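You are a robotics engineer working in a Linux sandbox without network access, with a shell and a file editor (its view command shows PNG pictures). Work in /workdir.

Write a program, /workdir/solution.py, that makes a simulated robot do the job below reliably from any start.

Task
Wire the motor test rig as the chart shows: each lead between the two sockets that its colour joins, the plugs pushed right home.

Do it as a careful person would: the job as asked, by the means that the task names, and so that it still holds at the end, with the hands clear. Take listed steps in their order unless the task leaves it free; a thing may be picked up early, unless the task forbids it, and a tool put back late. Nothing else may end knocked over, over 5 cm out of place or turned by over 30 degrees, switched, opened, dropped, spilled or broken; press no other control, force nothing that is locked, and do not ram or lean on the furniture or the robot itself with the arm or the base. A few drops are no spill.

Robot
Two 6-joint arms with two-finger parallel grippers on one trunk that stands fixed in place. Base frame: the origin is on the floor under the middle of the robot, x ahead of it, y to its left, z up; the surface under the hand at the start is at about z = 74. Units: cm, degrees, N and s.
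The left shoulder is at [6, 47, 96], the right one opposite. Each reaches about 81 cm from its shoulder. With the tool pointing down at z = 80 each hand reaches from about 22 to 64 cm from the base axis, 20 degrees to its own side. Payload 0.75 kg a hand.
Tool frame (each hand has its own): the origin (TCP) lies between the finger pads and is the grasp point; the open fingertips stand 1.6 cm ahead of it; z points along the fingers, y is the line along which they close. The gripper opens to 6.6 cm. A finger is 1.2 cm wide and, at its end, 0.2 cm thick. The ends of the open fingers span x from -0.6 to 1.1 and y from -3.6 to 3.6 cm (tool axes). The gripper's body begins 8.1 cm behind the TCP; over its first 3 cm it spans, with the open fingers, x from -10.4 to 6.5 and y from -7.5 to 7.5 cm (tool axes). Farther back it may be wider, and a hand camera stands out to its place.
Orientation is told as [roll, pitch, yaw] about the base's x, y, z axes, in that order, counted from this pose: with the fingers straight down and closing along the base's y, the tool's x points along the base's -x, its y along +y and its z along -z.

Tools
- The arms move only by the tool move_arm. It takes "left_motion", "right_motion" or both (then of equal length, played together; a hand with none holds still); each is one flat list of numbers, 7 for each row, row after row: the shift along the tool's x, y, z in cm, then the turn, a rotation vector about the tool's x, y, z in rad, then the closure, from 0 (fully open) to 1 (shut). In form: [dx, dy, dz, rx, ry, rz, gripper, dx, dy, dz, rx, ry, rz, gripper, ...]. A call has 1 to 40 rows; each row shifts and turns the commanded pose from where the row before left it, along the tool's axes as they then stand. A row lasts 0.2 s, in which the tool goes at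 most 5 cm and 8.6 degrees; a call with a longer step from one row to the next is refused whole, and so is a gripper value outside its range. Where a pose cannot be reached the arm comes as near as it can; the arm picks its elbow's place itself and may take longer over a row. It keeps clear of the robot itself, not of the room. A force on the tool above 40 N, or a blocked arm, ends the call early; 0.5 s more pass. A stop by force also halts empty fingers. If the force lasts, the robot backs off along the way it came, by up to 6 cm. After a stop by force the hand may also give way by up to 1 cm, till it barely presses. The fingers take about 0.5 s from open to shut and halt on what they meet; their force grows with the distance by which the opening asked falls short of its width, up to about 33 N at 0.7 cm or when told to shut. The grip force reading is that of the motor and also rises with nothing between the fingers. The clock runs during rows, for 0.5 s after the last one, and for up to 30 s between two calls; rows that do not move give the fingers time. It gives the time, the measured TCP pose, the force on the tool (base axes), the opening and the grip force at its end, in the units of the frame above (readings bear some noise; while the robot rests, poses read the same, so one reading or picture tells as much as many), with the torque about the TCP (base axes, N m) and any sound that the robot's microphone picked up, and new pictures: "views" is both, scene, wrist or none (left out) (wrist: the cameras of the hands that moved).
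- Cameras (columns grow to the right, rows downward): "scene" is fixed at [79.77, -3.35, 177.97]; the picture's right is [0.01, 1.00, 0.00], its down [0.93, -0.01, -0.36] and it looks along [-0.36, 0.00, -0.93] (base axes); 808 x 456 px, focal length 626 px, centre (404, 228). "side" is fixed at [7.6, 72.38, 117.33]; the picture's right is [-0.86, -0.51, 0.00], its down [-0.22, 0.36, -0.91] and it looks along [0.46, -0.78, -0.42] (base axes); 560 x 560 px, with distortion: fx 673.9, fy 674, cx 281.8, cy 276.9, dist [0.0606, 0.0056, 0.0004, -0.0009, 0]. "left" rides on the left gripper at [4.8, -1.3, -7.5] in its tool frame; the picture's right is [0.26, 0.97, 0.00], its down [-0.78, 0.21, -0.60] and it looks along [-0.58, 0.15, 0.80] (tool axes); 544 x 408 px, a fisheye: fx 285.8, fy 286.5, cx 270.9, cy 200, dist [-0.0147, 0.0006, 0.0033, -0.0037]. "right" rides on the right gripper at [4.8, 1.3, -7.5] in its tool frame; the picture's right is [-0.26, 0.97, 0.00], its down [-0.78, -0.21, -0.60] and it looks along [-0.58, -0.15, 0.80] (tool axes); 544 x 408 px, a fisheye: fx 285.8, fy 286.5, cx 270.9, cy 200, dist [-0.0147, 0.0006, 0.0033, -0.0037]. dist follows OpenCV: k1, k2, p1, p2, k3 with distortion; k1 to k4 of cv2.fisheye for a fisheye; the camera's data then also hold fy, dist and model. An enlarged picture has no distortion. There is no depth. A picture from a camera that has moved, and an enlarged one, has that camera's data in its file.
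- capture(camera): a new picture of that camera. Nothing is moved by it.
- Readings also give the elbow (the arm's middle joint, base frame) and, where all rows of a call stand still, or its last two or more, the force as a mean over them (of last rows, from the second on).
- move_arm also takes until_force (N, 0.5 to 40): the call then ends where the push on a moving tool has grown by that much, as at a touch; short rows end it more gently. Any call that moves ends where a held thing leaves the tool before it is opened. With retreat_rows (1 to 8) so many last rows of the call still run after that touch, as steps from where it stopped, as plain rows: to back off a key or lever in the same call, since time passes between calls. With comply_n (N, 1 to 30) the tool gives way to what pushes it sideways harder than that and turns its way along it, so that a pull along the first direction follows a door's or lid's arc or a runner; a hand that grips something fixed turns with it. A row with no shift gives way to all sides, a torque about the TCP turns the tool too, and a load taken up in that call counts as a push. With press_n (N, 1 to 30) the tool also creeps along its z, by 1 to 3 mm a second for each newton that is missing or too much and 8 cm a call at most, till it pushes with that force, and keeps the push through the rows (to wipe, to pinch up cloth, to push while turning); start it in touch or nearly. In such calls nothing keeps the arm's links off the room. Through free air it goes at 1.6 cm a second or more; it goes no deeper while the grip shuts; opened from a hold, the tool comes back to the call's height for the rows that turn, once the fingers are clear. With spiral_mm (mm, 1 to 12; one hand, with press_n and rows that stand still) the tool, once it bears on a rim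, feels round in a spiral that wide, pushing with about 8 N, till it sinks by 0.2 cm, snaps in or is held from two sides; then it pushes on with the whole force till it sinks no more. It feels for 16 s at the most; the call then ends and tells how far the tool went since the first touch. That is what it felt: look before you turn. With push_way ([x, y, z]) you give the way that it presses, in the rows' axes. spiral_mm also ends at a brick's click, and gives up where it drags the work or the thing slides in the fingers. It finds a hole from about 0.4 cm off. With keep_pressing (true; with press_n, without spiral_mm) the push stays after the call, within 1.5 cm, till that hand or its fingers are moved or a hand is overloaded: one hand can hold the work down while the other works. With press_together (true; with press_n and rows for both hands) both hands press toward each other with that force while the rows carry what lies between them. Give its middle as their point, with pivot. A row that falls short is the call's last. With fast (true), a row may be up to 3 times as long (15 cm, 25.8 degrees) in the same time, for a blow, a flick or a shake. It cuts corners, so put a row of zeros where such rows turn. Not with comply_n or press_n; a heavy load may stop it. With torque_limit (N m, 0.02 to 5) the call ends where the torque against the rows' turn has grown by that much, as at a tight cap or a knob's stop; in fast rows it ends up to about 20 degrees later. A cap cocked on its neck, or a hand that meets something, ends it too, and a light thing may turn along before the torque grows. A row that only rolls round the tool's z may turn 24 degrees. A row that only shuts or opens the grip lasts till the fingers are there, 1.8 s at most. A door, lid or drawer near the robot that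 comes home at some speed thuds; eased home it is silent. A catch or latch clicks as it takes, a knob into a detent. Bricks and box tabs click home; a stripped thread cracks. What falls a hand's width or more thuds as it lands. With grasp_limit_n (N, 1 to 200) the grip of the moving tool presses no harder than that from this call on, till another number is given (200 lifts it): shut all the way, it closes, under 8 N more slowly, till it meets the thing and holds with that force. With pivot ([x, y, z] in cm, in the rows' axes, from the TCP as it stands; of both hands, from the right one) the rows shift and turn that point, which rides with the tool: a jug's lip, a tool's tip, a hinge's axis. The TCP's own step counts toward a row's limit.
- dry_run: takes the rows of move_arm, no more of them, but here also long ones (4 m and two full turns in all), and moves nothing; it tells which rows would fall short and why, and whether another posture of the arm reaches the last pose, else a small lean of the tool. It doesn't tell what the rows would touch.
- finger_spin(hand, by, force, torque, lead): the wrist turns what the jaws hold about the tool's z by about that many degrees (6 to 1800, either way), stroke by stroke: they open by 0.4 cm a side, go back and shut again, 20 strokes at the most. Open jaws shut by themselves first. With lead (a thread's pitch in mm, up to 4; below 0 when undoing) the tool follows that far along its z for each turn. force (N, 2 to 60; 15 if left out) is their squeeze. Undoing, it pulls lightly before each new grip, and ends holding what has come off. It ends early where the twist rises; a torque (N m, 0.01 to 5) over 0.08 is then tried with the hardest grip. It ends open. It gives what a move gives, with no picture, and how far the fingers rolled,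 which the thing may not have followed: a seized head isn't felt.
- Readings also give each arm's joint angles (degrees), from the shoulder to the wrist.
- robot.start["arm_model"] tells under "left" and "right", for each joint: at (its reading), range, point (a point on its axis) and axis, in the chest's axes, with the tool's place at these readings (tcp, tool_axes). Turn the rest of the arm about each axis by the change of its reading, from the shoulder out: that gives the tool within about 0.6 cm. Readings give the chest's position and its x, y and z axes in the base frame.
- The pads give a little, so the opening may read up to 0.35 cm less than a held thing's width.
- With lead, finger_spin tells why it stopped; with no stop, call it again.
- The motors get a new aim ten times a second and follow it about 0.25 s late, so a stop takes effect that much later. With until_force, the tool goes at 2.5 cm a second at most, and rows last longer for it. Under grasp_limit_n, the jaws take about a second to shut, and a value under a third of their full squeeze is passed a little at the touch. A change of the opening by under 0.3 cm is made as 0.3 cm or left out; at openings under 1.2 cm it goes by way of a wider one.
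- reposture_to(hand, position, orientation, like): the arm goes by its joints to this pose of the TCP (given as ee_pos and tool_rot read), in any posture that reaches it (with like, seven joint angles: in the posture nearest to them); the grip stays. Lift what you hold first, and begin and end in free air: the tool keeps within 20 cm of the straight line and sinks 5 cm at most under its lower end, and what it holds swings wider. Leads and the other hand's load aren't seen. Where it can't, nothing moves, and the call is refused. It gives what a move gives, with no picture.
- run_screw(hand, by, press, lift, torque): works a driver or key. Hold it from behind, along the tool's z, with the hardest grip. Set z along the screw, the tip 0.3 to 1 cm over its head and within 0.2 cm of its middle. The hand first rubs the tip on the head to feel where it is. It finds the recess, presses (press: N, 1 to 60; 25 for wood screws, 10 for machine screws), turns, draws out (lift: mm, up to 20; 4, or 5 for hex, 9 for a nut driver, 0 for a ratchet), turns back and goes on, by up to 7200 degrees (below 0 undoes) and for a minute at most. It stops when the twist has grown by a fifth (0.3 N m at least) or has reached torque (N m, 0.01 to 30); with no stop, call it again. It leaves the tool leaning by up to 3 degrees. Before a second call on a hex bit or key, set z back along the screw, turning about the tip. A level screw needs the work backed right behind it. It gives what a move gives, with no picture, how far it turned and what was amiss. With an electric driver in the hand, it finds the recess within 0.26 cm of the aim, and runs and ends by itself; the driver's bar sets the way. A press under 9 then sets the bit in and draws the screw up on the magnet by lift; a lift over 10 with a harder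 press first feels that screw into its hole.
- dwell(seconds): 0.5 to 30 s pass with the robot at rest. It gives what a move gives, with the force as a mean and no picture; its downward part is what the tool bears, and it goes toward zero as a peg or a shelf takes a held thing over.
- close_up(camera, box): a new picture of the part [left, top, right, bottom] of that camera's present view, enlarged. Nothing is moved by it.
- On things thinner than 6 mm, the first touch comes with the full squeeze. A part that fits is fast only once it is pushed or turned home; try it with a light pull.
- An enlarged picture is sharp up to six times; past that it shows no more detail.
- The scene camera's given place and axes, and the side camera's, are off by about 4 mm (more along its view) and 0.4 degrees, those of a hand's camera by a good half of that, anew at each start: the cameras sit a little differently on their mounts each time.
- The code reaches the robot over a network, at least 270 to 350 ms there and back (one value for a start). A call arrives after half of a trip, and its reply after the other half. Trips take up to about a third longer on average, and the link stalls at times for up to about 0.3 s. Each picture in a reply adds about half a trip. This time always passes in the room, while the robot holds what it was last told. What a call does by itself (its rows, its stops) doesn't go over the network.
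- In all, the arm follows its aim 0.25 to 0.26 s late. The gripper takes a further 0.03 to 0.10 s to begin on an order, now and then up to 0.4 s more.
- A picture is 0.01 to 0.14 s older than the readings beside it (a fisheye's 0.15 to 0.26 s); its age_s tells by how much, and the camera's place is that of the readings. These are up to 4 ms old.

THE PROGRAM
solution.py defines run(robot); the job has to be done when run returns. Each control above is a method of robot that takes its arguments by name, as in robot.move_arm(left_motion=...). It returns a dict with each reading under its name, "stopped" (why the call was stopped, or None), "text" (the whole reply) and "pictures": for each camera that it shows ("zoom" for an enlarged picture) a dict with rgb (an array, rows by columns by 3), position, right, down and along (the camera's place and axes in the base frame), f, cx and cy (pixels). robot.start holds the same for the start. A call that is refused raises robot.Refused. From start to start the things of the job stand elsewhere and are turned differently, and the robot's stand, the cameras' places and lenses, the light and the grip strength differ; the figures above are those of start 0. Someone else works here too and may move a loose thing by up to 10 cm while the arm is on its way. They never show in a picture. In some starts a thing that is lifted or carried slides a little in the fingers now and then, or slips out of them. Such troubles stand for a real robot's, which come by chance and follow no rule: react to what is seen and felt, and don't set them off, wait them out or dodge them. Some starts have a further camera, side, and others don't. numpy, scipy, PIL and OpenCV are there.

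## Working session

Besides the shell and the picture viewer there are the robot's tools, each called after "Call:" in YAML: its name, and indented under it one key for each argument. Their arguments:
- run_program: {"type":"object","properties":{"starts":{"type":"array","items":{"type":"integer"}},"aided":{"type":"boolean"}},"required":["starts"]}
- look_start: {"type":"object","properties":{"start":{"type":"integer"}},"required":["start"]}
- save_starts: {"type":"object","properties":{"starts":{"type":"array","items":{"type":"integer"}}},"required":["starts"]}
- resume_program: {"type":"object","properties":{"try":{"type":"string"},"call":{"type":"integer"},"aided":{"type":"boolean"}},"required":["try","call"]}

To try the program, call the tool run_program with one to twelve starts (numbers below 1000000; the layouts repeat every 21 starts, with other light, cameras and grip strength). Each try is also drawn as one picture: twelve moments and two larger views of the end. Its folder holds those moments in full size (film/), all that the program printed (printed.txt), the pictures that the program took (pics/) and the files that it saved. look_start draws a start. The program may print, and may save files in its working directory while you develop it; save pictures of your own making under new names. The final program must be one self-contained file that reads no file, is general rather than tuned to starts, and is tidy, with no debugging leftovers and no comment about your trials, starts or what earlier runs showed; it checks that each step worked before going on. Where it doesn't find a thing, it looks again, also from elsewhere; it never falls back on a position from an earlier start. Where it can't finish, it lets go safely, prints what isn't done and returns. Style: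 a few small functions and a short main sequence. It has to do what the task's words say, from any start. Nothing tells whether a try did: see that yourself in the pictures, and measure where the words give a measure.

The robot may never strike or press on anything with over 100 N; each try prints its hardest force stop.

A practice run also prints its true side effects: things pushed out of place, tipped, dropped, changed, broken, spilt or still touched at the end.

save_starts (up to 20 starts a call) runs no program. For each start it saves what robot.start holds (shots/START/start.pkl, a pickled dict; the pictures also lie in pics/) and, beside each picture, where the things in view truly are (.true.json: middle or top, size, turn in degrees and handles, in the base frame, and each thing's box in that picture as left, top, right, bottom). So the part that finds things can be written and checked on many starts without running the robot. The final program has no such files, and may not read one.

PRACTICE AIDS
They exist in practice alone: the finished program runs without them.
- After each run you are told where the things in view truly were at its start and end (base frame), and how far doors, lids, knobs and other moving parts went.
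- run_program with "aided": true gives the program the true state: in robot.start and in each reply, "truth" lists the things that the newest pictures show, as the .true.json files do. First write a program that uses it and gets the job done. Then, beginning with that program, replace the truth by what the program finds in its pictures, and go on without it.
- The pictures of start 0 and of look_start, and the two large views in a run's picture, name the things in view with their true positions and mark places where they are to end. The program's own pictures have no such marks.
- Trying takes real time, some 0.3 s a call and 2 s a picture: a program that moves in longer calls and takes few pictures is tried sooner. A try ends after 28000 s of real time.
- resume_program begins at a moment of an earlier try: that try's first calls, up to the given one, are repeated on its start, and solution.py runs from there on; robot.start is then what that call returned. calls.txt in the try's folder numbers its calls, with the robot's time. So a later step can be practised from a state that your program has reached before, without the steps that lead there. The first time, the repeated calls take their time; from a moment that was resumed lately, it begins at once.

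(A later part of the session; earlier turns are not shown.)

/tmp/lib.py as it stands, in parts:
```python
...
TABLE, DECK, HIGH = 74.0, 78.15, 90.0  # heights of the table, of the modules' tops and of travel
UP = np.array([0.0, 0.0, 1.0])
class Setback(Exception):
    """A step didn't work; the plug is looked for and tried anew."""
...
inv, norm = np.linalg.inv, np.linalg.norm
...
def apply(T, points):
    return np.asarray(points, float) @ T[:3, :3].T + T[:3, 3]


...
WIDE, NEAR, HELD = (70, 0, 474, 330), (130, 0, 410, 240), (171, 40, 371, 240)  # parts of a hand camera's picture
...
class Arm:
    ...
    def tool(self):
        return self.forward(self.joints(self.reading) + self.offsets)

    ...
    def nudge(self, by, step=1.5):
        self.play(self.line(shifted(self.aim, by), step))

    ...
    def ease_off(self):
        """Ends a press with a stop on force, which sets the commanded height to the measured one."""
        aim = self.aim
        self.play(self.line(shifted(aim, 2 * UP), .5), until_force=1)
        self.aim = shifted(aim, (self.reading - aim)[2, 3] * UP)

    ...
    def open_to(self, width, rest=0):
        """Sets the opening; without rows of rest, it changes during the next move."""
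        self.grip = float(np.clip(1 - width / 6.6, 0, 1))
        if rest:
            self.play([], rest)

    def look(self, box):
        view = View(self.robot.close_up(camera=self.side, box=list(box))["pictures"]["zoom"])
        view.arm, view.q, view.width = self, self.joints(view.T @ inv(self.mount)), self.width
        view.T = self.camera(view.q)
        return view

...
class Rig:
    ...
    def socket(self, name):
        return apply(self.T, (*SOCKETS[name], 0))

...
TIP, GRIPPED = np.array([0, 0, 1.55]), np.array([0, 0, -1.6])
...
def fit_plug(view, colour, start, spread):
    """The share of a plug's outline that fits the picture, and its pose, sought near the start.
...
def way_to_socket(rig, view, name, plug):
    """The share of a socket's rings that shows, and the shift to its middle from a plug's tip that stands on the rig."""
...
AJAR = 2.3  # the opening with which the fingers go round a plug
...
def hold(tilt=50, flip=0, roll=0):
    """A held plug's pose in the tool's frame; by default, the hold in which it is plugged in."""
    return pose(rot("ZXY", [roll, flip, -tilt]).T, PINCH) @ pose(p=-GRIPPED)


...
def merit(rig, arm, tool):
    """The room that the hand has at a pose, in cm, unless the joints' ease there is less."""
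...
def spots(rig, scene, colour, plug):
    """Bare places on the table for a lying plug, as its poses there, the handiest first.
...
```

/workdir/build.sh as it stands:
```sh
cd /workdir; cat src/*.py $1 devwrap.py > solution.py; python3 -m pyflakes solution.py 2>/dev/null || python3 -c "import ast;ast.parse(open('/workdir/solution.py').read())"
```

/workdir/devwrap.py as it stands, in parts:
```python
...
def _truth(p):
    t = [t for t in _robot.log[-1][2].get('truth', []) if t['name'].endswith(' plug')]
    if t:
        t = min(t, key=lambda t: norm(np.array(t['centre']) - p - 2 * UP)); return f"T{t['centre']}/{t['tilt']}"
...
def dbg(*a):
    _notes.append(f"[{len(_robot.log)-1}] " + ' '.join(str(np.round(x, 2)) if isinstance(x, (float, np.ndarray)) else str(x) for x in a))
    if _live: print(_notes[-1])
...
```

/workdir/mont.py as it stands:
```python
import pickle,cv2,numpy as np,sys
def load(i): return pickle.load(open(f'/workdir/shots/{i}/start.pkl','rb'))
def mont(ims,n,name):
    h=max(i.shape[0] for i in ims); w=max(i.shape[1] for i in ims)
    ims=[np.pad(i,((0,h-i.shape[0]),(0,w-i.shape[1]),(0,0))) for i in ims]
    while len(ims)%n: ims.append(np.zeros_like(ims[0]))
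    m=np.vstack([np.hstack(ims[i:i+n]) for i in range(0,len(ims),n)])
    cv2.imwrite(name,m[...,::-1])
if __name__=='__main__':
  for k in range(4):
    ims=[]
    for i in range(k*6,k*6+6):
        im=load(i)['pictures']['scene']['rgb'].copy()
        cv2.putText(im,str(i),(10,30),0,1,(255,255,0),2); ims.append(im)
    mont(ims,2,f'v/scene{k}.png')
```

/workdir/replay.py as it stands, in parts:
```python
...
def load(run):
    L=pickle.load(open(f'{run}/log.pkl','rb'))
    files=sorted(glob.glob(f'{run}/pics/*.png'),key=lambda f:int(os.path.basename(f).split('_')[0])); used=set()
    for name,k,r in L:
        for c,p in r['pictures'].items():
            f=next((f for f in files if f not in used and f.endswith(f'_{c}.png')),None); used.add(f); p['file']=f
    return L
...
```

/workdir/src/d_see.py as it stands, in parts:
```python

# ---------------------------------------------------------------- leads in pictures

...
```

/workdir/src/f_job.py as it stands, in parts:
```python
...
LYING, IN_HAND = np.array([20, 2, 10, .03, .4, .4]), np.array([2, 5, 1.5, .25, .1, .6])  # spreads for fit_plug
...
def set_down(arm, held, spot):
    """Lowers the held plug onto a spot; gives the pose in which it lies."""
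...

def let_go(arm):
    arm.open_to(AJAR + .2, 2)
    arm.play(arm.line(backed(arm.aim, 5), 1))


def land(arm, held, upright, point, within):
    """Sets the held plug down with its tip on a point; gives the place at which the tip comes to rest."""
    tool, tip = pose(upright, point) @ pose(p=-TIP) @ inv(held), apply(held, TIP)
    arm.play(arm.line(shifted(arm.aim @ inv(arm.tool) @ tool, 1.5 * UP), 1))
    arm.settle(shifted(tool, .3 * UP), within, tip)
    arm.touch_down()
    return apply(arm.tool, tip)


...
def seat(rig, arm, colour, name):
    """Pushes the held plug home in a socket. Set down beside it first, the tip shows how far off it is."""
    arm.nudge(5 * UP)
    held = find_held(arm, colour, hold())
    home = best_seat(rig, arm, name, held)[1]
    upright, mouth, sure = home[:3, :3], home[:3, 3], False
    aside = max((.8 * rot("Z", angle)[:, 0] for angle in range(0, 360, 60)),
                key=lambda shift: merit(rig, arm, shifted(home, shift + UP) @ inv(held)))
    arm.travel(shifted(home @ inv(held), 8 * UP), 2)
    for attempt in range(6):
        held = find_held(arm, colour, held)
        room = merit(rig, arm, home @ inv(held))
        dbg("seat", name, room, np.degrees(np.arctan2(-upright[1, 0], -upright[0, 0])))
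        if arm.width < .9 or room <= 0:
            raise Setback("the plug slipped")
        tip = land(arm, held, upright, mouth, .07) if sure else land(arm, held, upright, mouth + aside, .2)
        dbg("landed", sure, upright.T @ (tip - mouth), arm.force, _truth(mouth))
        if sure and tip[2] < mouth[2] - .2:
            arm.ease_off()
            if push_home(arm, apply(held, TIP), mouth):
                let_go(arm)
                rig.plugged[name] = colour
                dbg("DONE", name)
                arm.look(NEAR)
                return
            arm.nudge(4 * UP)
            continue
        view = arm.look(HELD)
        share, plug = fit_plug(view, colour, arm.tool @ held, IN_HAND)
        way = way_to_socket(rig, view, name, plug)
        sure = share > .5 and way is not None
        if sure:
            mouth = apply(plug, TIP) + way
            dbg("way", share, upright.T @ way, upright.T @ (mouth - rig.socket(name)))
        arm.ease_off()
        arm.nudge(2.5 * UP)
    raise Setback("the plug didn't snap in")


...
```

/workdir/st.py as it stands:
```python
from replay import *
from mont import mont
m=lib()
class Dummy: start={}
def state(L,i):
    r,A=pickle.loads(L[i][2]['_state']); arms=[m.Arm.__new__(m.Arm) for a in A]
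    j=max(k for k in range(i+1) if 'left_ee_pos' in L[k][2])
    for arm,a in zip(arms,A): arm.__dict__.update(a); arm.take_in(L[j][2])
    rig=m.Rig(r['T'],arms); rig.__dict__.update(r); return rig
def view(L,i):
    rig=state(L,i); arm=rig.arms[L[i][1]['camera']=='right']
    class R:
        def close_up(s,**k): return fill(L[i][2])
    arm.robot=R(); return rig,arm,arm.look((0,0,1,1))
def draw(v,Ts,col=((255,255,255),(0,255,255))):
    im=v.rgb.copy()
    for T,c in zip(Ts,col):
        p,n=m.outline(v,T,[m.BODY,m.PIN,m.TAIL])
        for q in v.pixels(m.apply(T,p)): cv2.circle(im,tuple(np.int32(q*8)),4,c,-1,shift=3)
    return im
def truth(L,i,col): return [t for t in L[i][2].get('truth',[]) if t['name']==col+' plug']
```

View /workdir/v/m.png

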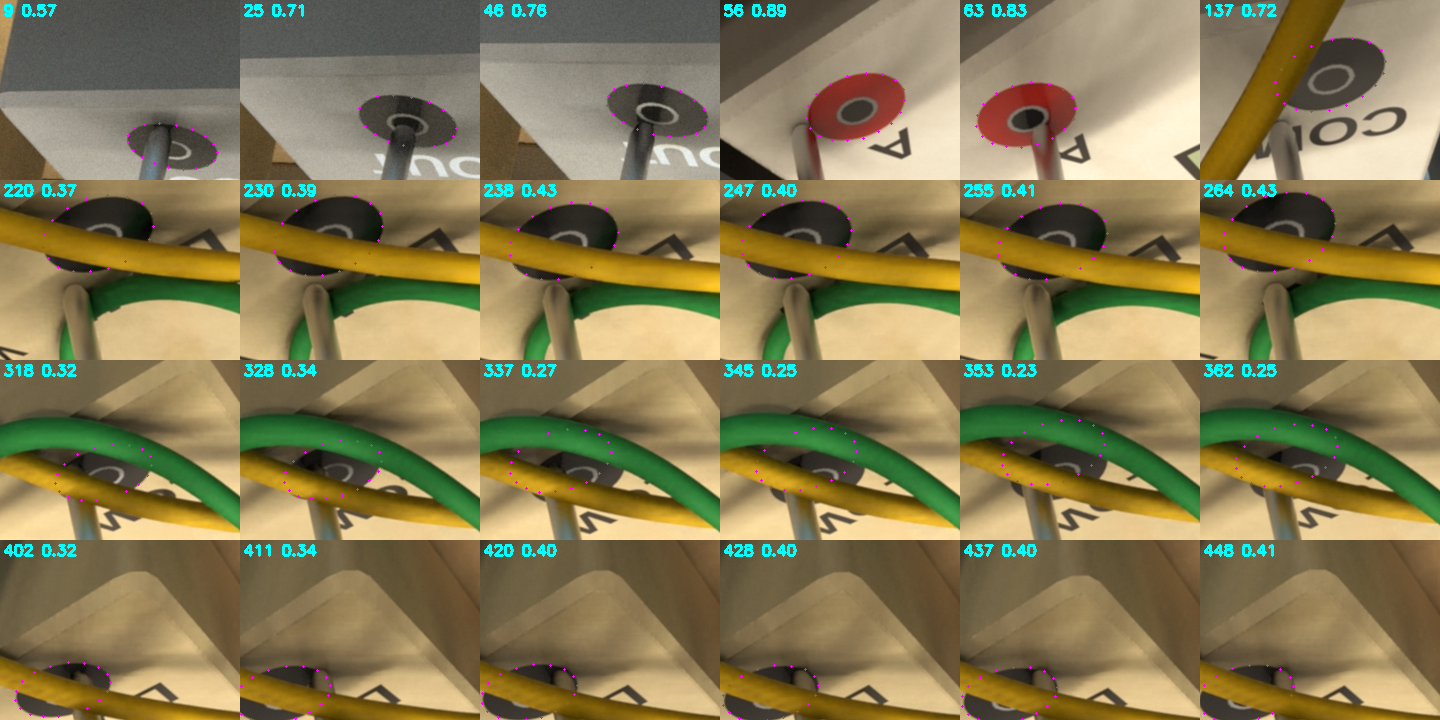

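```bash
cd /workdir; python3 - <<'E'
p='src/f_job.py'; s=open(p).read()
old=s[s.index('        view = arm.look(HELD)\n        share'):s.index('    raise Setback("the plug didn\'t snap in")')]
s=s.replace(old,'''        view = arm.look(HELD)
        share, plug = fit_plug(view, colour, arm.tool @ held, IN_HAND)
        plug = plug if share > .5 else arm.tool @ held
        shown, way = way_to_socket(rig, view, name, plug)
        mouth, sure = apply(plug, TIP) + way if shown > .3 else np.r_[mouth[:2], tip[2]], True
        dbg("way", share, shown, upright.T @ way, upright.T @ (mouth - rig.socket(name)))
        arm.ease_off()
        arm.nudge(2.5 * UP)
''')
s=s.replace("aside = max((.8 *","aside = max((.7 *")
s=s.replace('''def land(''','''def give_up(rig, scene, arm, colour):
    """Frees the hand after a setback; a plug that it still holds is set down on the table."""
    try:
        if arm.grip == 1 and arm.width > .8 and arm.tool[2, 3] > DECK + 1:
            for spot in spots(rig, scene, colour, arm.tool @ hold()):
                if merit(rig, arm, spot @ inv(hold())) > 1:
                    set_down(arm, hold(), spot)
                    break
        let_go(arm)
    except Setback:
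        arm.open_to(AJAR + .2, 2)


def land(''')
s=s.replace('''            if arm:
                let_go(arm)''','''            if arm:
                give_up(rig, scene, arm, colour)''')
s=s.replace('''                dbg("DONE", name)
''','''                dbg("DONE", name, _truth(mouth))
''')
open(p,'w').write(s)
E
sh build.sh
```

```text
(no output)
```

Call:
run_program:
  starts: [0,3,9,19]
  aided: true

```text
start 0: the program ran to its end; ended at 1773 s after 1085 calls; force stops 0; side effects: none; picture: runs/021_start0/film.png
truly, at the start (base frame, cm): red lead middle [46.6, 34.1, 74.2]; red plug middle [35.5, 32.4, 74.6], turned -71.0 degrees; red plug middle [36.9, 28.4, 74.6], turned -71.0 degrees; yellow lead middle [51.6, 23.9, 74.2]; yellow plug middle [40.3, 23.7, 74.6], turned -78.0 degrees; yellow plug middle [41.2, 19.6, 74.6], turned -78.0 degrees; green lead middle [50.5, 15.7, 74.2]; green plug middle [40.0, 11.9, 74.6], turned -59.0 degrees; green plug middle [42.2, 8.3, 74.6], turned -59.0 degrees; blue lead middle [43.0, -27.3, 74.2]; blue plug middle [31.6, -27.7, 74.6], turned -55.0 degrees; blue plug middle [34.0, -31.1, 74.6], turned -55.0 degrees; black lead middle [68.2, -35.3, 74.2]; black plug middle [57.9, -39.7, 74.6], turned -56.0 degrees; black plug middle [60.2, -43.2, 74.6], turned -56.0 degrees; wiring chart middle [77.0, 0.8, 87.3], turned -94.0 degrees
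truly, at the end (base frame, cm): red lead middle [50.6, 6.5, 81.7]; red plug middle [54.0, 1.8, 79.3], turned -155.0 degrees; red plug middle [44.6, 0.0, 79.3], turned -53.0 degrees; yellow lead middle [47.6, -7.9, 80.7]; yellow plug middle [44.6, -4.4, 79.3], turned -167.0 degrees; yellow plug middle [54.0, -15.0, 79.3], turned 81.0 degrees; green lead middle [50.3, -5.9, 81.4]; green plug middle [54.0, -7.4, 79.3], turned -138.0 degrees; green plug middle [44.6, -12.6, 79.3], turned 147.0 degrees; blue lead middle [50.8, -21.9, 80.5]; blue plug middle [54.0, -19.2, 79.3], turned -34.0 degrees; blue plug middle [44.6, -16.6, 79.3], turned -21.0 degrees; black lead middle [60.7, -24.4, 77.8]; black plug middle [54.0, -22.8, 79.3], turned -21.0 degrees; black plug middle [59.7, -38.6, 74.6], turned 3.0 degrees

start 3: the program ran to its end; ended at 1868 s after 1086 calls; force stops 5, the hardest at 40 N; side effects: none; picture: runs/021_start3/film.png
truly, at the start (base frame, cm): red lead middle [61.9, 30.9, 74.2]; red plug middle [52.1, 35.9, 74.6], turned -111.0 degrees; red plug middle [50.5, 32.0, 74.6], turned -104.0 degrees; yellow lead middle [45.7, 22.4, 74.2]; yellow plug middle [35.1, 17.9, 74.6], turned -56.0 degrees; yellow plug middle [37.7, 14.7, 74.6], turned -56.0 degrees; green lead middle [54.1, 24.1, 74.3]; green plug middle [43.2, 22.2, 74.6], turned -67.0 degrees; green plug middle [44.5, 18.0, 74.6], turned -68.0 degrees; blue lead middle [61.4, -27.0, 74.2]; blue plug middle [52.5, -24.9, 74.6], turned -77.0 degrees; blue plug middle [53.4, -29.0, 74.6], turned -77.0 degrees; black lead middle [56.5, -46.5, 74.2]; black plug middle [48.6, -38.6, 74.6], turned -124.0 degrees; black plug middle [46.2, -42.1, 74.6], turned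 -124.0 degrees; wiring chart middle [77.6, -7.8, 87.3], turned -99.0 degrees
truly, at the end (base frame, cm): red lead middle [52.0, 8.9, 80.1]; red plug middle [44.6, 5.0, 79.3], turned 138.0 degrees; red plug middle [54.0, 6.8, 79.4], turned -167.0 degrees; yellow lead middle [51.1, -4.3, 82.6]; yellow plug middle [44.6, 0.6, 79.3], turned -174.0 degrees; yellow plug middle [54.0, -10.0, 79.5], turned -154.0 degrees; green lead middle [49.4, 0.8, 80.5]; green plug middle [44.6, -7.6, 79.3], turned 37.0 degrees; green plug middle [41.8, 13.0, 75.2], turned 17.0 degrees; blue lead middle [54.1, -23.5, 78.9]; blue plug middle [54.0, -14.2, 79.3], turned -84.0 degrees; blue plug middle [43.7, -33.2, 74.6], turned -23.0 degrees; black lead middle [57.2, -7.0, 84.9]; black plug middle [54.0, -17.8, 79.3], turned -31.0 degrees; black plug middle [54.0, 2.8, 79.4], turned 69.0 degrees

start 9: the program ran to its end; ended at 2591 s after 1602 calls; force stops 11, the hardest at 42 N; side effects: none; picture: runs/021_start9/film.png
truly, at the start (base frame, cm): red lead middle [60.7, 28.1, 74.2]; red plug middle [49.7, 30.5, 74.6], turned -91.0 degrees; red plug middle [49.6, 26.3, 74.6], turned -91.0 degrees; yellow lead middle [53.9, 15.6, 74.2]; yellow plug middle [42.7, 16.5, 74.6], turned -84.0 degrees; yellow plug middle [43.2, 12.3, 74.6], turned -84.0 degrees; green lead middle [58.8, 7.9, 74.2]; green plug middle [47.6, 8.4, 74.6], turned -82.0 degrees; green plug middle [48.2, 4.2, 74.6], turned -82.0 degrees; blue lead middle [62.4, -36.4, 74.3]; blue plug middle [53.9, -32.9, 74.6], turned -90.0 degrees; blue plug middle [53.9, -37.1, 74.6], turned -90.0 degrees; black lead middle [53.3, -48.7, 74.2]; black plug middle [42.3, -46.7, 74.6],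 turned -90.0 degrees; black plug middle [42.3, -50.8, 74.6], turned -90.0 degrees
truly, at the end (base frame, cm): red lead middle [48.9, -7.6, 80.5]; red plug middle [44.2, -3.9, 78.8], turned -44.0 degrees; red plug middle [54.0, -3.2, 79.3], turned -159.0 degrees; yellow lead middle [49.6, -13.0, 80.5]; yellow plug middle [54.0, -20.0, 79.3], turned 112.0 degrees; yellow plug middle [38.6, -14.7, 75.2], turned 70.0 degrees; green lead middle [47.4, -17.9, 82.0]; green plug middle [54.0, -12.4, 79.3], turned -77.0 degrees; green plug middle [44.6, -17.6, 79.3], turned 78.0 degrees; blue lead middle [49.1, -26.5, 80.5]; blue plug middle [44.6, -21.6, 79.6], turned -179.0 degrees; blue plug middle [54.0, -24.2, 79.3], turned -29.0 degrees; black lead middle [55.8, -32.5, 76.9]; black plug middle [54.0, -27.8, 79.3], turned -7.0 degrees; black plug middle [50.5, -30.4, 75.8], turned -48.0 degrees

start 19: the program ran to its end; ended at 2945 s after 1964 calls; force stops 4, the hardest at 48 N; side effects: none; picture: runs/021_start19/film.png
truly, at the start (base frame, cm): red lead middle [50.9, 30.5, 74.2]; red plug middle [41.8, 35.8, 74.6], turned -122.0 degrees; red plug middle [39.5, 32.2, 74.6], turned -122.0 degrees; yellow lead middle [66.4, 24.6, 74.2]; yellow plug middle [56.8, 26.9, 74.6], turned -91.0 degrees; yellow plug middle [56.7, 22.7, 74.6], turned -91.0 degrees; green lead middle [47.1, 12.2, 74.2]; green plug middle [37.9, 16.3, 74.6], turned -123.0 degrees; green plug middle [35.6, 12.8, 74.6], turned -123.0 degrees; blue lead middle [41.5, -23.9, 74.2]; blue plug middle [33.1, -16.4, 74.6], turned -123.0 degrees; blue plug middle [30.9, -20.0, 74.6], turned -120.0 degrees; black lead middle [43.6, -31.7, 74.2]; black plug middle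 [33.1, -28.2, 74.6], turned -100.0 degrees; black plug middle [32.3, -32.3, 74.6], turned -93.0 degrees
truly, at the end (base frame, cm): red lead middle [48.5, 10.1, 84.5]; red plug middle [44.6, 5.0, 79.3], turned -178.0 degrees; red plug middle [54.0, 6.8, 79.3], turned -124.0 degrees; yellow lead middle [52.1, -7.5, 81.0]; yellow plug middle [54.0, -10.0, 79.3], turned 87.0 degrees; yellow plug middle [44.6, 0.6, 79.3], turned -101.0 degrees; green lead middle [55.6, 6.2, 80.9]; green plug middle [54.0, -2.4, 79.4], turned -155.0 degrees; green plug middle [52.6, 15.6, 74.6], turned 136.0 degrees; blue lead middle [49.9, -16.2, 79.9]; blue plug middle [44.6, -11.6, 79.3], turned 125.0 degrees; blue plug middle [54.0, -14.2, 79.3], turned -33.0 degrees; black lead middle [55.8, -20.0, 77.9]; black plug middle [43.8, -21.4, 74.6], turned -86.0 degrees; black plug middle [54.0, -17.8, 79.3], turned -59.0 degrees
```

```bash
cd /workdir; cat > sm.py <<'E'
import sys,re
short={"the plug lies awkwardly":'awk',"the plug isn't where":'notthere',"the fingers didn't":'nogrip',"the plug slipped":'slip',"the plug didn't snap":'nosnap',"no hand":'nohand',"the arm fell":'short',"no plug":'noplug'}
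for run in sys.argv[1:]:
    print(run); line=''; 
    for l in open(f'runs/{run}/notes.txt'):
        w=l.replace('[',' ').replace(']',' ').split()
        if len(w)<2: continue
        k=w[1]
        if k=='MOVE': line+=f" {w[0]}{w[4][0].upper()}"+('d' if w[-2]=='None' else 't' if w[-1]=='True' else 'l')
        elif k=='landed': line+='.' if w[2]=='False' else ('v' if float(w[5])>.2 else 'x')
        elif k=='way' and float(w[3])<.3: line+='?'
        elif k=='bear': line+='-' if 'True' not in l else '!'
        elif k=='sweep': line+='S'
        elif k=='SETBACK':
            t=l.split('SETBACK ')[1].strip(); line+=f"<{w[0]} "+next((v for a,v in short.items() if t.startswith(a)),re.sub(r'stopped in row \d+ \(\w+ hand\): ','',t)[:22])+'>'
        elif k in('DONE','GAVE'): print('  ',w[0],'ok ' if k=='DONE' else 'NO ',' '.join(w[2:4] if k=='DONE' else w[3:5]).ljust(11),line); line=''
        elif k=='Traceback' or 'Error' in l: print(l[:150].strip())
    if line: print('  ...',line)
E
python3 sm.py 021_start{0,3,9,19}
```

```text
021_start0
   75 ok  SWITCH OUT   35Ld.v---!
   212 ok  METER A      81Ll 99Rt.xxxxv-----!
   257 ok  METER COM    218Ld.v--!
   370 ok  SPEED LOW    263Ll 280Rt.xxv------!
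   436 ok  MOTOR +      377Rt.v---!
   649 ok  SPEED WIPER  443Rl 461Rt.xxxxv---<582 nosnap> 594Rt.v------!
   727 ok  MOTOR -      656Rt.xv-----!
   764 NO  SUPPLY -    <734 nohand><740 nohand><746 nohand><752 nohand><758 nohand><764 nohand>
   816 ok  SUPPLY +     770Ld.v-----!
   1078 ok  SWITCH IN    823Lt<833 nogrip> 841Lt<859 notthere> 867Lt<888 notthere> 896Lt<915 notthere> 923Lt<942 notthere> 950Lt.xxxv------------v----------!
021_start3
   102 ok  SWITCH OUT   35Ld.xxv----!
   353 NO  METER A      108Ll 124Rt.xxx---v---x<240 nosnap> 251Rt.v------!<302 the force on the tool > 309Rt<319 nogrip> 326Rt<335 nogrip> 342Rt<351 nogrip>
   413 NO  METER COM    358Ld<360 notthere> 367Ld<369 notthere> 376Ld<384 nogrip> 391Ld<393 notthere> 400Ld<402 notthere> 409Ld<411 notthere>
   484 ok  SPEED LOW    418Ld<420 notthere> 427Lt.v-----!
   558 ok  MOTOR +      490Rt<510 notthere> 518Rd.v----!
   720 NO  SPEED WIPER  565Rt<588 notthere> 596Rt<614 notthere> 622Rt<640 notthere> 648Rt<666 notthere> 674Rt<693 notthere> 701Rt<718 notthere>
   772 ok  MOTOR -      726Rd.v---!
   862 ok  SUPPLY -     779Rt.?x?xv---!
   1038 NO  SUPPLY +     869Lt.v--!<914 the force on the tool > 921Lt<938 notthere> 945Lt<963 notthere> 970Lt<985 notthere> 992Lt<1010 notthere> 1017Lt<1036 notthere>
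   1080 ok  SWITCH IN    1043Ld.v---!
021_start9
   264 NO  SWITCH OUT   35Lt<47 the held thing left th> 54Lt.xv--------<132 the force on the tool > 139Lt<157 notthere> 164Ld.<215 the force on the tool > 227Lt<236 the held thing left th> 243Lt<262 notthere>
   489 ok  METER A      269Ll 291Rt.xxxxx<404 nosnap> 412Rl 431Rt.v------!
   568 ok  METER COM    496Ll 514Rt.v---!
   855 ok  SPEED LOW    575Ll 595Rt.xxxxx<695 nosnap> 708Rd.xxxxx<804 nosnap> 816Rd.v----!
   917 ok  MOTOR +      862Rt.v--------!
   983 ok  SPEED WIPER  924Rt.v------!
   1188 NO  MOTOR -      990Rt.v---!<1045 the force on the tool > 1053Rd<1056 notthere> 1064Rt.?xv------------<1153 the force on the tool > 1161Rl<1164 awk> 1172Rl<1175 awk> 1183Rl<1186 awk>
   1265 NO  SUPPLY -     1194Rl<1197 notthere> 1205Rl<1208 awk> 1216Rl<1219 awk> 1227Rl<1230 awk> 1238Rl<1252 the force on the tool > 1260Rt<1263 notthere>
   1462 ok  SUPPLY +     1271Lt.xxxxx<1418 nosnap> 1425Ld.v--!
   1597 NO  SWITCH IN    1468Lt<1484 notthere> 1491Ld.v---!<1528 the force on the tool > 1535Rt<1546 nogrip> 1553Rt<1559 notthere> 1566Rt<1577 nogrip> 1584Rt<1595 nogrip>
021_start19
   89 ok  SWITCH OUT   35Lt.v----!
   547 ok  METER A      95Ll 113Rt.xxxxx<209 nosnap> 221Rt<237 notthere> 244Rt.v---v---v---v---v---<381 nosnap> 393Rd.x?x?x?x?x?<503 nosnap> 510Rd.v----!
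   782 NO  METER COM    553Lt.xxxxx<672 nosnap> 684Ld.v----!<729 the force on the tool > 736Ll<753 notthere> 760Ld<762 notthere> 769Ld<771 notthere> 778Ld<780 notthere>
   836 NO  SPEED LOW    787Ld<789 awk> 796Ld<798 notthere> 805Ld<807 notthere> 814Ld<816 awk> 823Ld<825 notthere> 832Ld<834 notthere>
   886 ok  MOTOR +      841Rd.v---!
   968 ok  SPEED WIPER  892Rt<908 notthere> 915Rd.v----------!
   1126 ok  MOTOR -      974Rd<988 slip> 999Rd.xv------------xxv--!
   1165 NO  SUPPLY -     1132Rl<1142 nogrip><1149 nohand><1153 nohand><1157 nohand><1161 nohand><1165 nohand>
   1899 ok  SUPPLY +     1169Ld.xxxxx<1279 nosnap> 1291Ld.xxxxx<1411 nosnap> 1423Ld.xxxxx<1543 nosnap> 1557Lt.xxxxx<1693 nosnap> 1708Lt.xxxxx<1845 nosnap> 1852Lt.v---!
   1958 ok  SWITCH IN    1905Lt<1914 the held thing left th> 1921Ld.v--!
```

```bash
cd /workdir; cat > seg.sh <<'E'
# seg.sh RUN fromcall tocall [grep -v pattern]
awk -v a=$2 -v b=$3 '{n=substr($1,2)+0} /^\[/ && n>=a && n<=b' runs/$1/notes.txt | cut -c1-150 | grep -v -E "${4:-zzzz}"
E
sh seg.sh 021_start19 1169 1279 'seat|near|grip'; sh seg.sh 021_start19 1870 1899 'seat|near|grip'; echo; sh seg.sh 021_start9 610 695 'seat|near|grip|held|settle'; sh seg.sh 021_start9 835 855 'seat|near|grip|settle|held'; echo;  sh seg.sh 021_start19 270 320 'seat|near|grip|settle'
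```

```text
[1169] plugs red 1.23(38.1,33.1,74.5)@-30 1.23(40.4,36.6,74.5)@-30 0.59(46.5,33.0,74.5)@150
[1169] MOVE SUPPLY + left (38.1,33.1,74.5)@-30 [ -0.   0. -50.] None True
[1173] settle 2 [-0.02 -0.02 -0.02] [-0.03 -0.08 -0.12]
[1178] settle 4 [-0.01 -0.01 -0.1 ] [ 0.57  1.08 -0.1 ]
[1183] held 0.8 1.04 [ 0.17  0.07 -0.14] [-1.18  0.86  0.17]
[1185] held 0.78 1.04 [ 0.25 -0.   -0.2 ] [-0.17  2.91  0.28]
[1188] settle 2 [-0.08 -0.   -0.18] [0.48 0.29 0.28]
[1189] landed False [ 0.1  -0.55  0.08] [-3.8  3.2  6.7] T[53.5, 6.6, 80.8]/2
[1190] way 0.79 0.82 [0.06 0.56 0.  ] [0.04 0.04 0.12]
[1193] held 0.82 1.04 [ 0.19  0.02 -0.15] [-0.27  2.62  0.55]
[1209] settle 14 [0.09 0.06 0.22] [ 0.51  0.48 -0.02]
[1210] landed True [-0.09  0.07  0.1 ] [-7.7  6.   6.5] T[54.1, 6.6, 80.7]/2
[1211] way 0.79 0.72 [-0.08 -0.01  0.  ] [-0.11  0.09  0.18]
[1214] held 0.82 1.04 [ 0.19  0.04 -0.15] [-0.25  3.24  0.72]
[1222] settle 7 [ 0.01 -0.01  0.15] [ 0.11  0.31 -0.17]
[1223] landed True [-0.17  0.08 -0.07] [-6.3  3.9  7.2] T[54.2, 6.3, 80.8]/2
[1224] way 0.81 0.8 [ 0.38 -0.13  0.  ] [0.06 0.05 0.1 ]
[1227] held 0.84 1.04 [ 0.18  0.01 -0.19] [-0.14  3.82  0.93]
[1243] settle 14 [0.04 0.08 0.15] [ 0.65  0.75 -0.17]
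[1244] landed True [-0.19  0.04  0.02] [-2.3  1.7  5.6] T[54.1, 6.6, 80.8]/1
[1245] way 0.82 0.72 [ 0.16 -0.05  0.  ] [-0.03  0.07  0.14]
[1248] held 0.82 1.04 [ 0.23 -0.09 -0.13] [-0.08  4.31  1.42]
[1254] settle 5 [0.04 0.01 0.06] [0.75 1.12 0.32]
[1255] landed True [-0.06  0.    0.01] [-2.6  2.2  6.1] T[54.2, 6.6, 80.8]/1
[1256] way 0.81 0.74 [ 0.25 -0.13  0.  ] [0.06 0.08 0.09]
[1259] held 0.81 1.04 [ 0.25  0.02 -0.18] [-0.14  4.28  1.39]
[1275] settle 14 [-0.08 -0.03  0.12] [0.47 0.97 0.04]
[1276] landed True [-0.1   0.11  0.05] [-5.7  4.3  6.8] T[54.1, 6.6, 80.8]/2
[1277] way 0.77 0.69 [-0.02 -0.08  0.  ] [-0.02  0.06  0.15]
[1279] SETBACK the plug didn't snap in
[1870] settle 2 [-0.01 -0.06  0.06] [-0.49  0.69  0.02]
[1875] held 0.87 1.04 [-0.02  0.02  0.06] [ 0.08 -1.52  0.22]
[1877] held 0.74 1.04 [0.1  0.02 0.06] [-0.41  0.5   0.36]
[1880] settle 2 [-0.14 -0.05 -0.19] [ 0.25  0.16 -0.09]
[1881] landed False [ 0.08 -0.46  0.1 ] [-3.2  2.5  7. ] T[53.5, 6.5, 80.8]/2
[1882] way 0.81 0.73 [0.1 0.5 0. ] [0.05 0.06 0.1 ]
[1885] held 0.82 1.04 [0.   0.04 0.05] [-0.56  1.02  0.62]
[1890] settle 4 [0.02 0.01 0.02] [ 0.99  1.1  -0.04]
[1891] landed True [-0.08  0.02  0.47] [-2.4  2.4  6.4] T[54.0, 6.7, 80.3]/2
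[1893]   bear 9 [-0.05 -0.01 -0.65] [ 7.1 -6.4  3.4] False T[53.9, 6.7, 80.2]/3
[1894]   bear 15 [-0.05  0.05 -0.85] [ 6.4 -5.8 10.7] False T[53.9, 6.7, 79.9]/2
[1895]   bear 20 [-0.07  0.1  -1.11] [ 2.3 -2.6 16.5] False T[53.9, 6.8, 79.7]/1
[1896]   bear 24 [-0.07  0.18 -1.57] [ 2.1 -3.8 17.4] True T[54.0, 6.8, 79.3]/1
[1899] DONE SUPPLY + T[54.0, 6.8, 79.3]/0

[630] landed False [0.59 0.12 0.34] [-2.7 -2.2  5.6] T[44.1, -17.4, 80.5]/13
[631] way 0.58 0.67 [-1.11 -0.16  0.  ] [-0.35  0.04  0.26]
[641] landed True [-0.04  0.03 -0.27] [-1.7 -0.8  6.9] T[45.1, -17.9, 80.8]/13
[642] way 0.56 0.92 [ 0.39 -0.01  0.  ] [ 0.15  0.11 -0.04]
[653] landed True [-0.07  0.12  0.03] [-2.4 -1.4  6.7] T[44.7, -17.5, 80.8]/11
[654] way 0.55 0.84 [-0.07 -0.2   0.  ] [ 0.1   0.07 -0.01]
[674] landed True [-0.13  0.18 -0.05] [-4.2 -3.3  5.6] T[44.9, -17.5, 80.8]/12
[675] way 0.6 0.86 [ 0.28 -0.21  0.  ] [0.08 0.1  0.  ]
[684] landed True [-0.1   0.04  0.01] [-3.1 -1.7  5.7] T[44.8, -17.7, 80.8]/12
[685] way 0.57 0.85 [ 0.23 -0.03  0.  ] [ 0.11  0.09 -0.01]
[692] landed True [-0.03  0.06 -0.02] [-4.5 -3.9  5.7] T[44.7, -17.6, 80.8]/12
[693] way 0.57 0.84 [-0.   -0.12  0.  ] [0.1  0.09 0.  ]
[695] SETBACK the plug didn't snap in
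[835] landed False [ 0.65 -0.28 -0.03] [-4.2 -3.6  6.9] T[44.2, -17.8, 80.8]/2
[836] way 0.71 0.8 [-0.52  0.35  0.  ] [ 0.27  0.11 -0.1 ]
[846] landed True [-0.04 -0.02  0.91] [-3.  -0.1  7.5] T[44.6, -17.7, 79.9]/2
[848]   bear 9 [ 0.02 -0.05 -0.91] [-2.6 -3.3  7.3] False T[44.7, -17.7, 79.9]/2
[849]   bear 15 [ 0.04 -0.06 -0.99] [ 2.4  3.  13.5] False T[44.6, -17.7, 79.8]/2
[850]   bear 20 [ 0.02 -0.05 -1.08] [-0.2  0.  17.5] False T[44.6, -17.7, 79.8]/2
[851]   bear 24 [ 0.06 -0.07 -1.18] [-1.1 -1.4 22.8] False T[44.6, -17.7, 79.7]/2
[852]   bear 26 [-0.03 -0.04 -1.61] [ 0.9  3.  20.8] True T[44.6, -17.7, 79.3]/2
[855] DONE SPEED LOW T[44.6, -17.6, 79.3]/1

[270] held 0.26 1.04 [-0.01  0.05 -0.27] [ 1.63 -0.44 -0.08]
[276] landed False [ 0.39 -0.    1.21] [-3.5 -3.9  5.2] T[53.6, -10.0, 80.7]/7
[277] way 0.42 0.52 [-2.65 -0.24  0.  ] [-2.25 -0.24  1.21]
[280] held 0.75 1.04 [-0.18 -0.03 -0.98] [ 0.51 -6.   -0.03]
[297] landed True [-0.23 -1.    0.3 ] [-1.2  5.5  6.4] T[55.9, -11.4, 80.0]/49
[299]   bear 9 [ 0.33 -1.16 -0.28] [-5.9 -5.1  7.7] False T[56.0, -11.5, 80.0]/49
[300]   bear 15 [ 0.33 -1.11 -0.33] [-8.5 -6.3 17. ] False T[56.0, -11.5, 80.0]/49
[301]   bear 20 [ 0.32 -1.09 -0.36] [-9.  -6.9 19. ] False T[56.0, -11.5, 79.9]/50
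[304] held 0.36 1.04 [-0.09 -0.05 -1.75] [ 1.16 -7.63  0.02]
[311] landed True [-0.21  0.09  0.34] [-2.6 -1.3  7.8] T[55.9, -10.2, 80.0]/50
[313]   bear 9 [ 0.24  0.16 -0.35] [-3.3 -2.5  6.5] False T[55.9, -10.1, 80.0]/50
[314]   bear 15 [ 0.26  0.16 -0.4 ] [-8.5 -7.3 16.4] False T[55.9, -10.1, 79.9]/50
[315]   bear 20 [ 0.28  0.18 -0.4 ] [-10.4  -7.2  21.8] False T[55.9, -10.1, 79.9]/50
[318] held 0.37 1.04 [-0.1   0.03 -1.39] [-0.88 -6.49 -0.24]
```

```bash
cd /workdir; cat > nthere.py <<'E'
from st import *
import re
ims=[]
for run in sys.argv[2:]:
  L=load('runs/'+run); prev=''
  for l in open(f'runs/{run}/notes.txt'):
    if re.search(sys.argv[1],l):
        i=int(l[1:l.index(']')]); k=max(j for j in range(i+1) if L[j][0]=='close_up')
        im=cv2.imread(L[k][2]['pictures']['zoom']['file'])[...,::-1]; im=cv2.resize(im,(272,233),interpolation=cv2.INTER_AREA)
        cv2.putText(im,f'{run[9:]}:{k} '+' '.join(prev.split()[2:4]),(3,15),0,.5,(255,0,255),2); ims.append(im)
    prev=l
print(len(ims)); mont(ims[:36],6,'v/m.png')
E
python3 nthere.py "isn't where|awkward" 021_start0 021_start3 021_start9
```

```text
35
```

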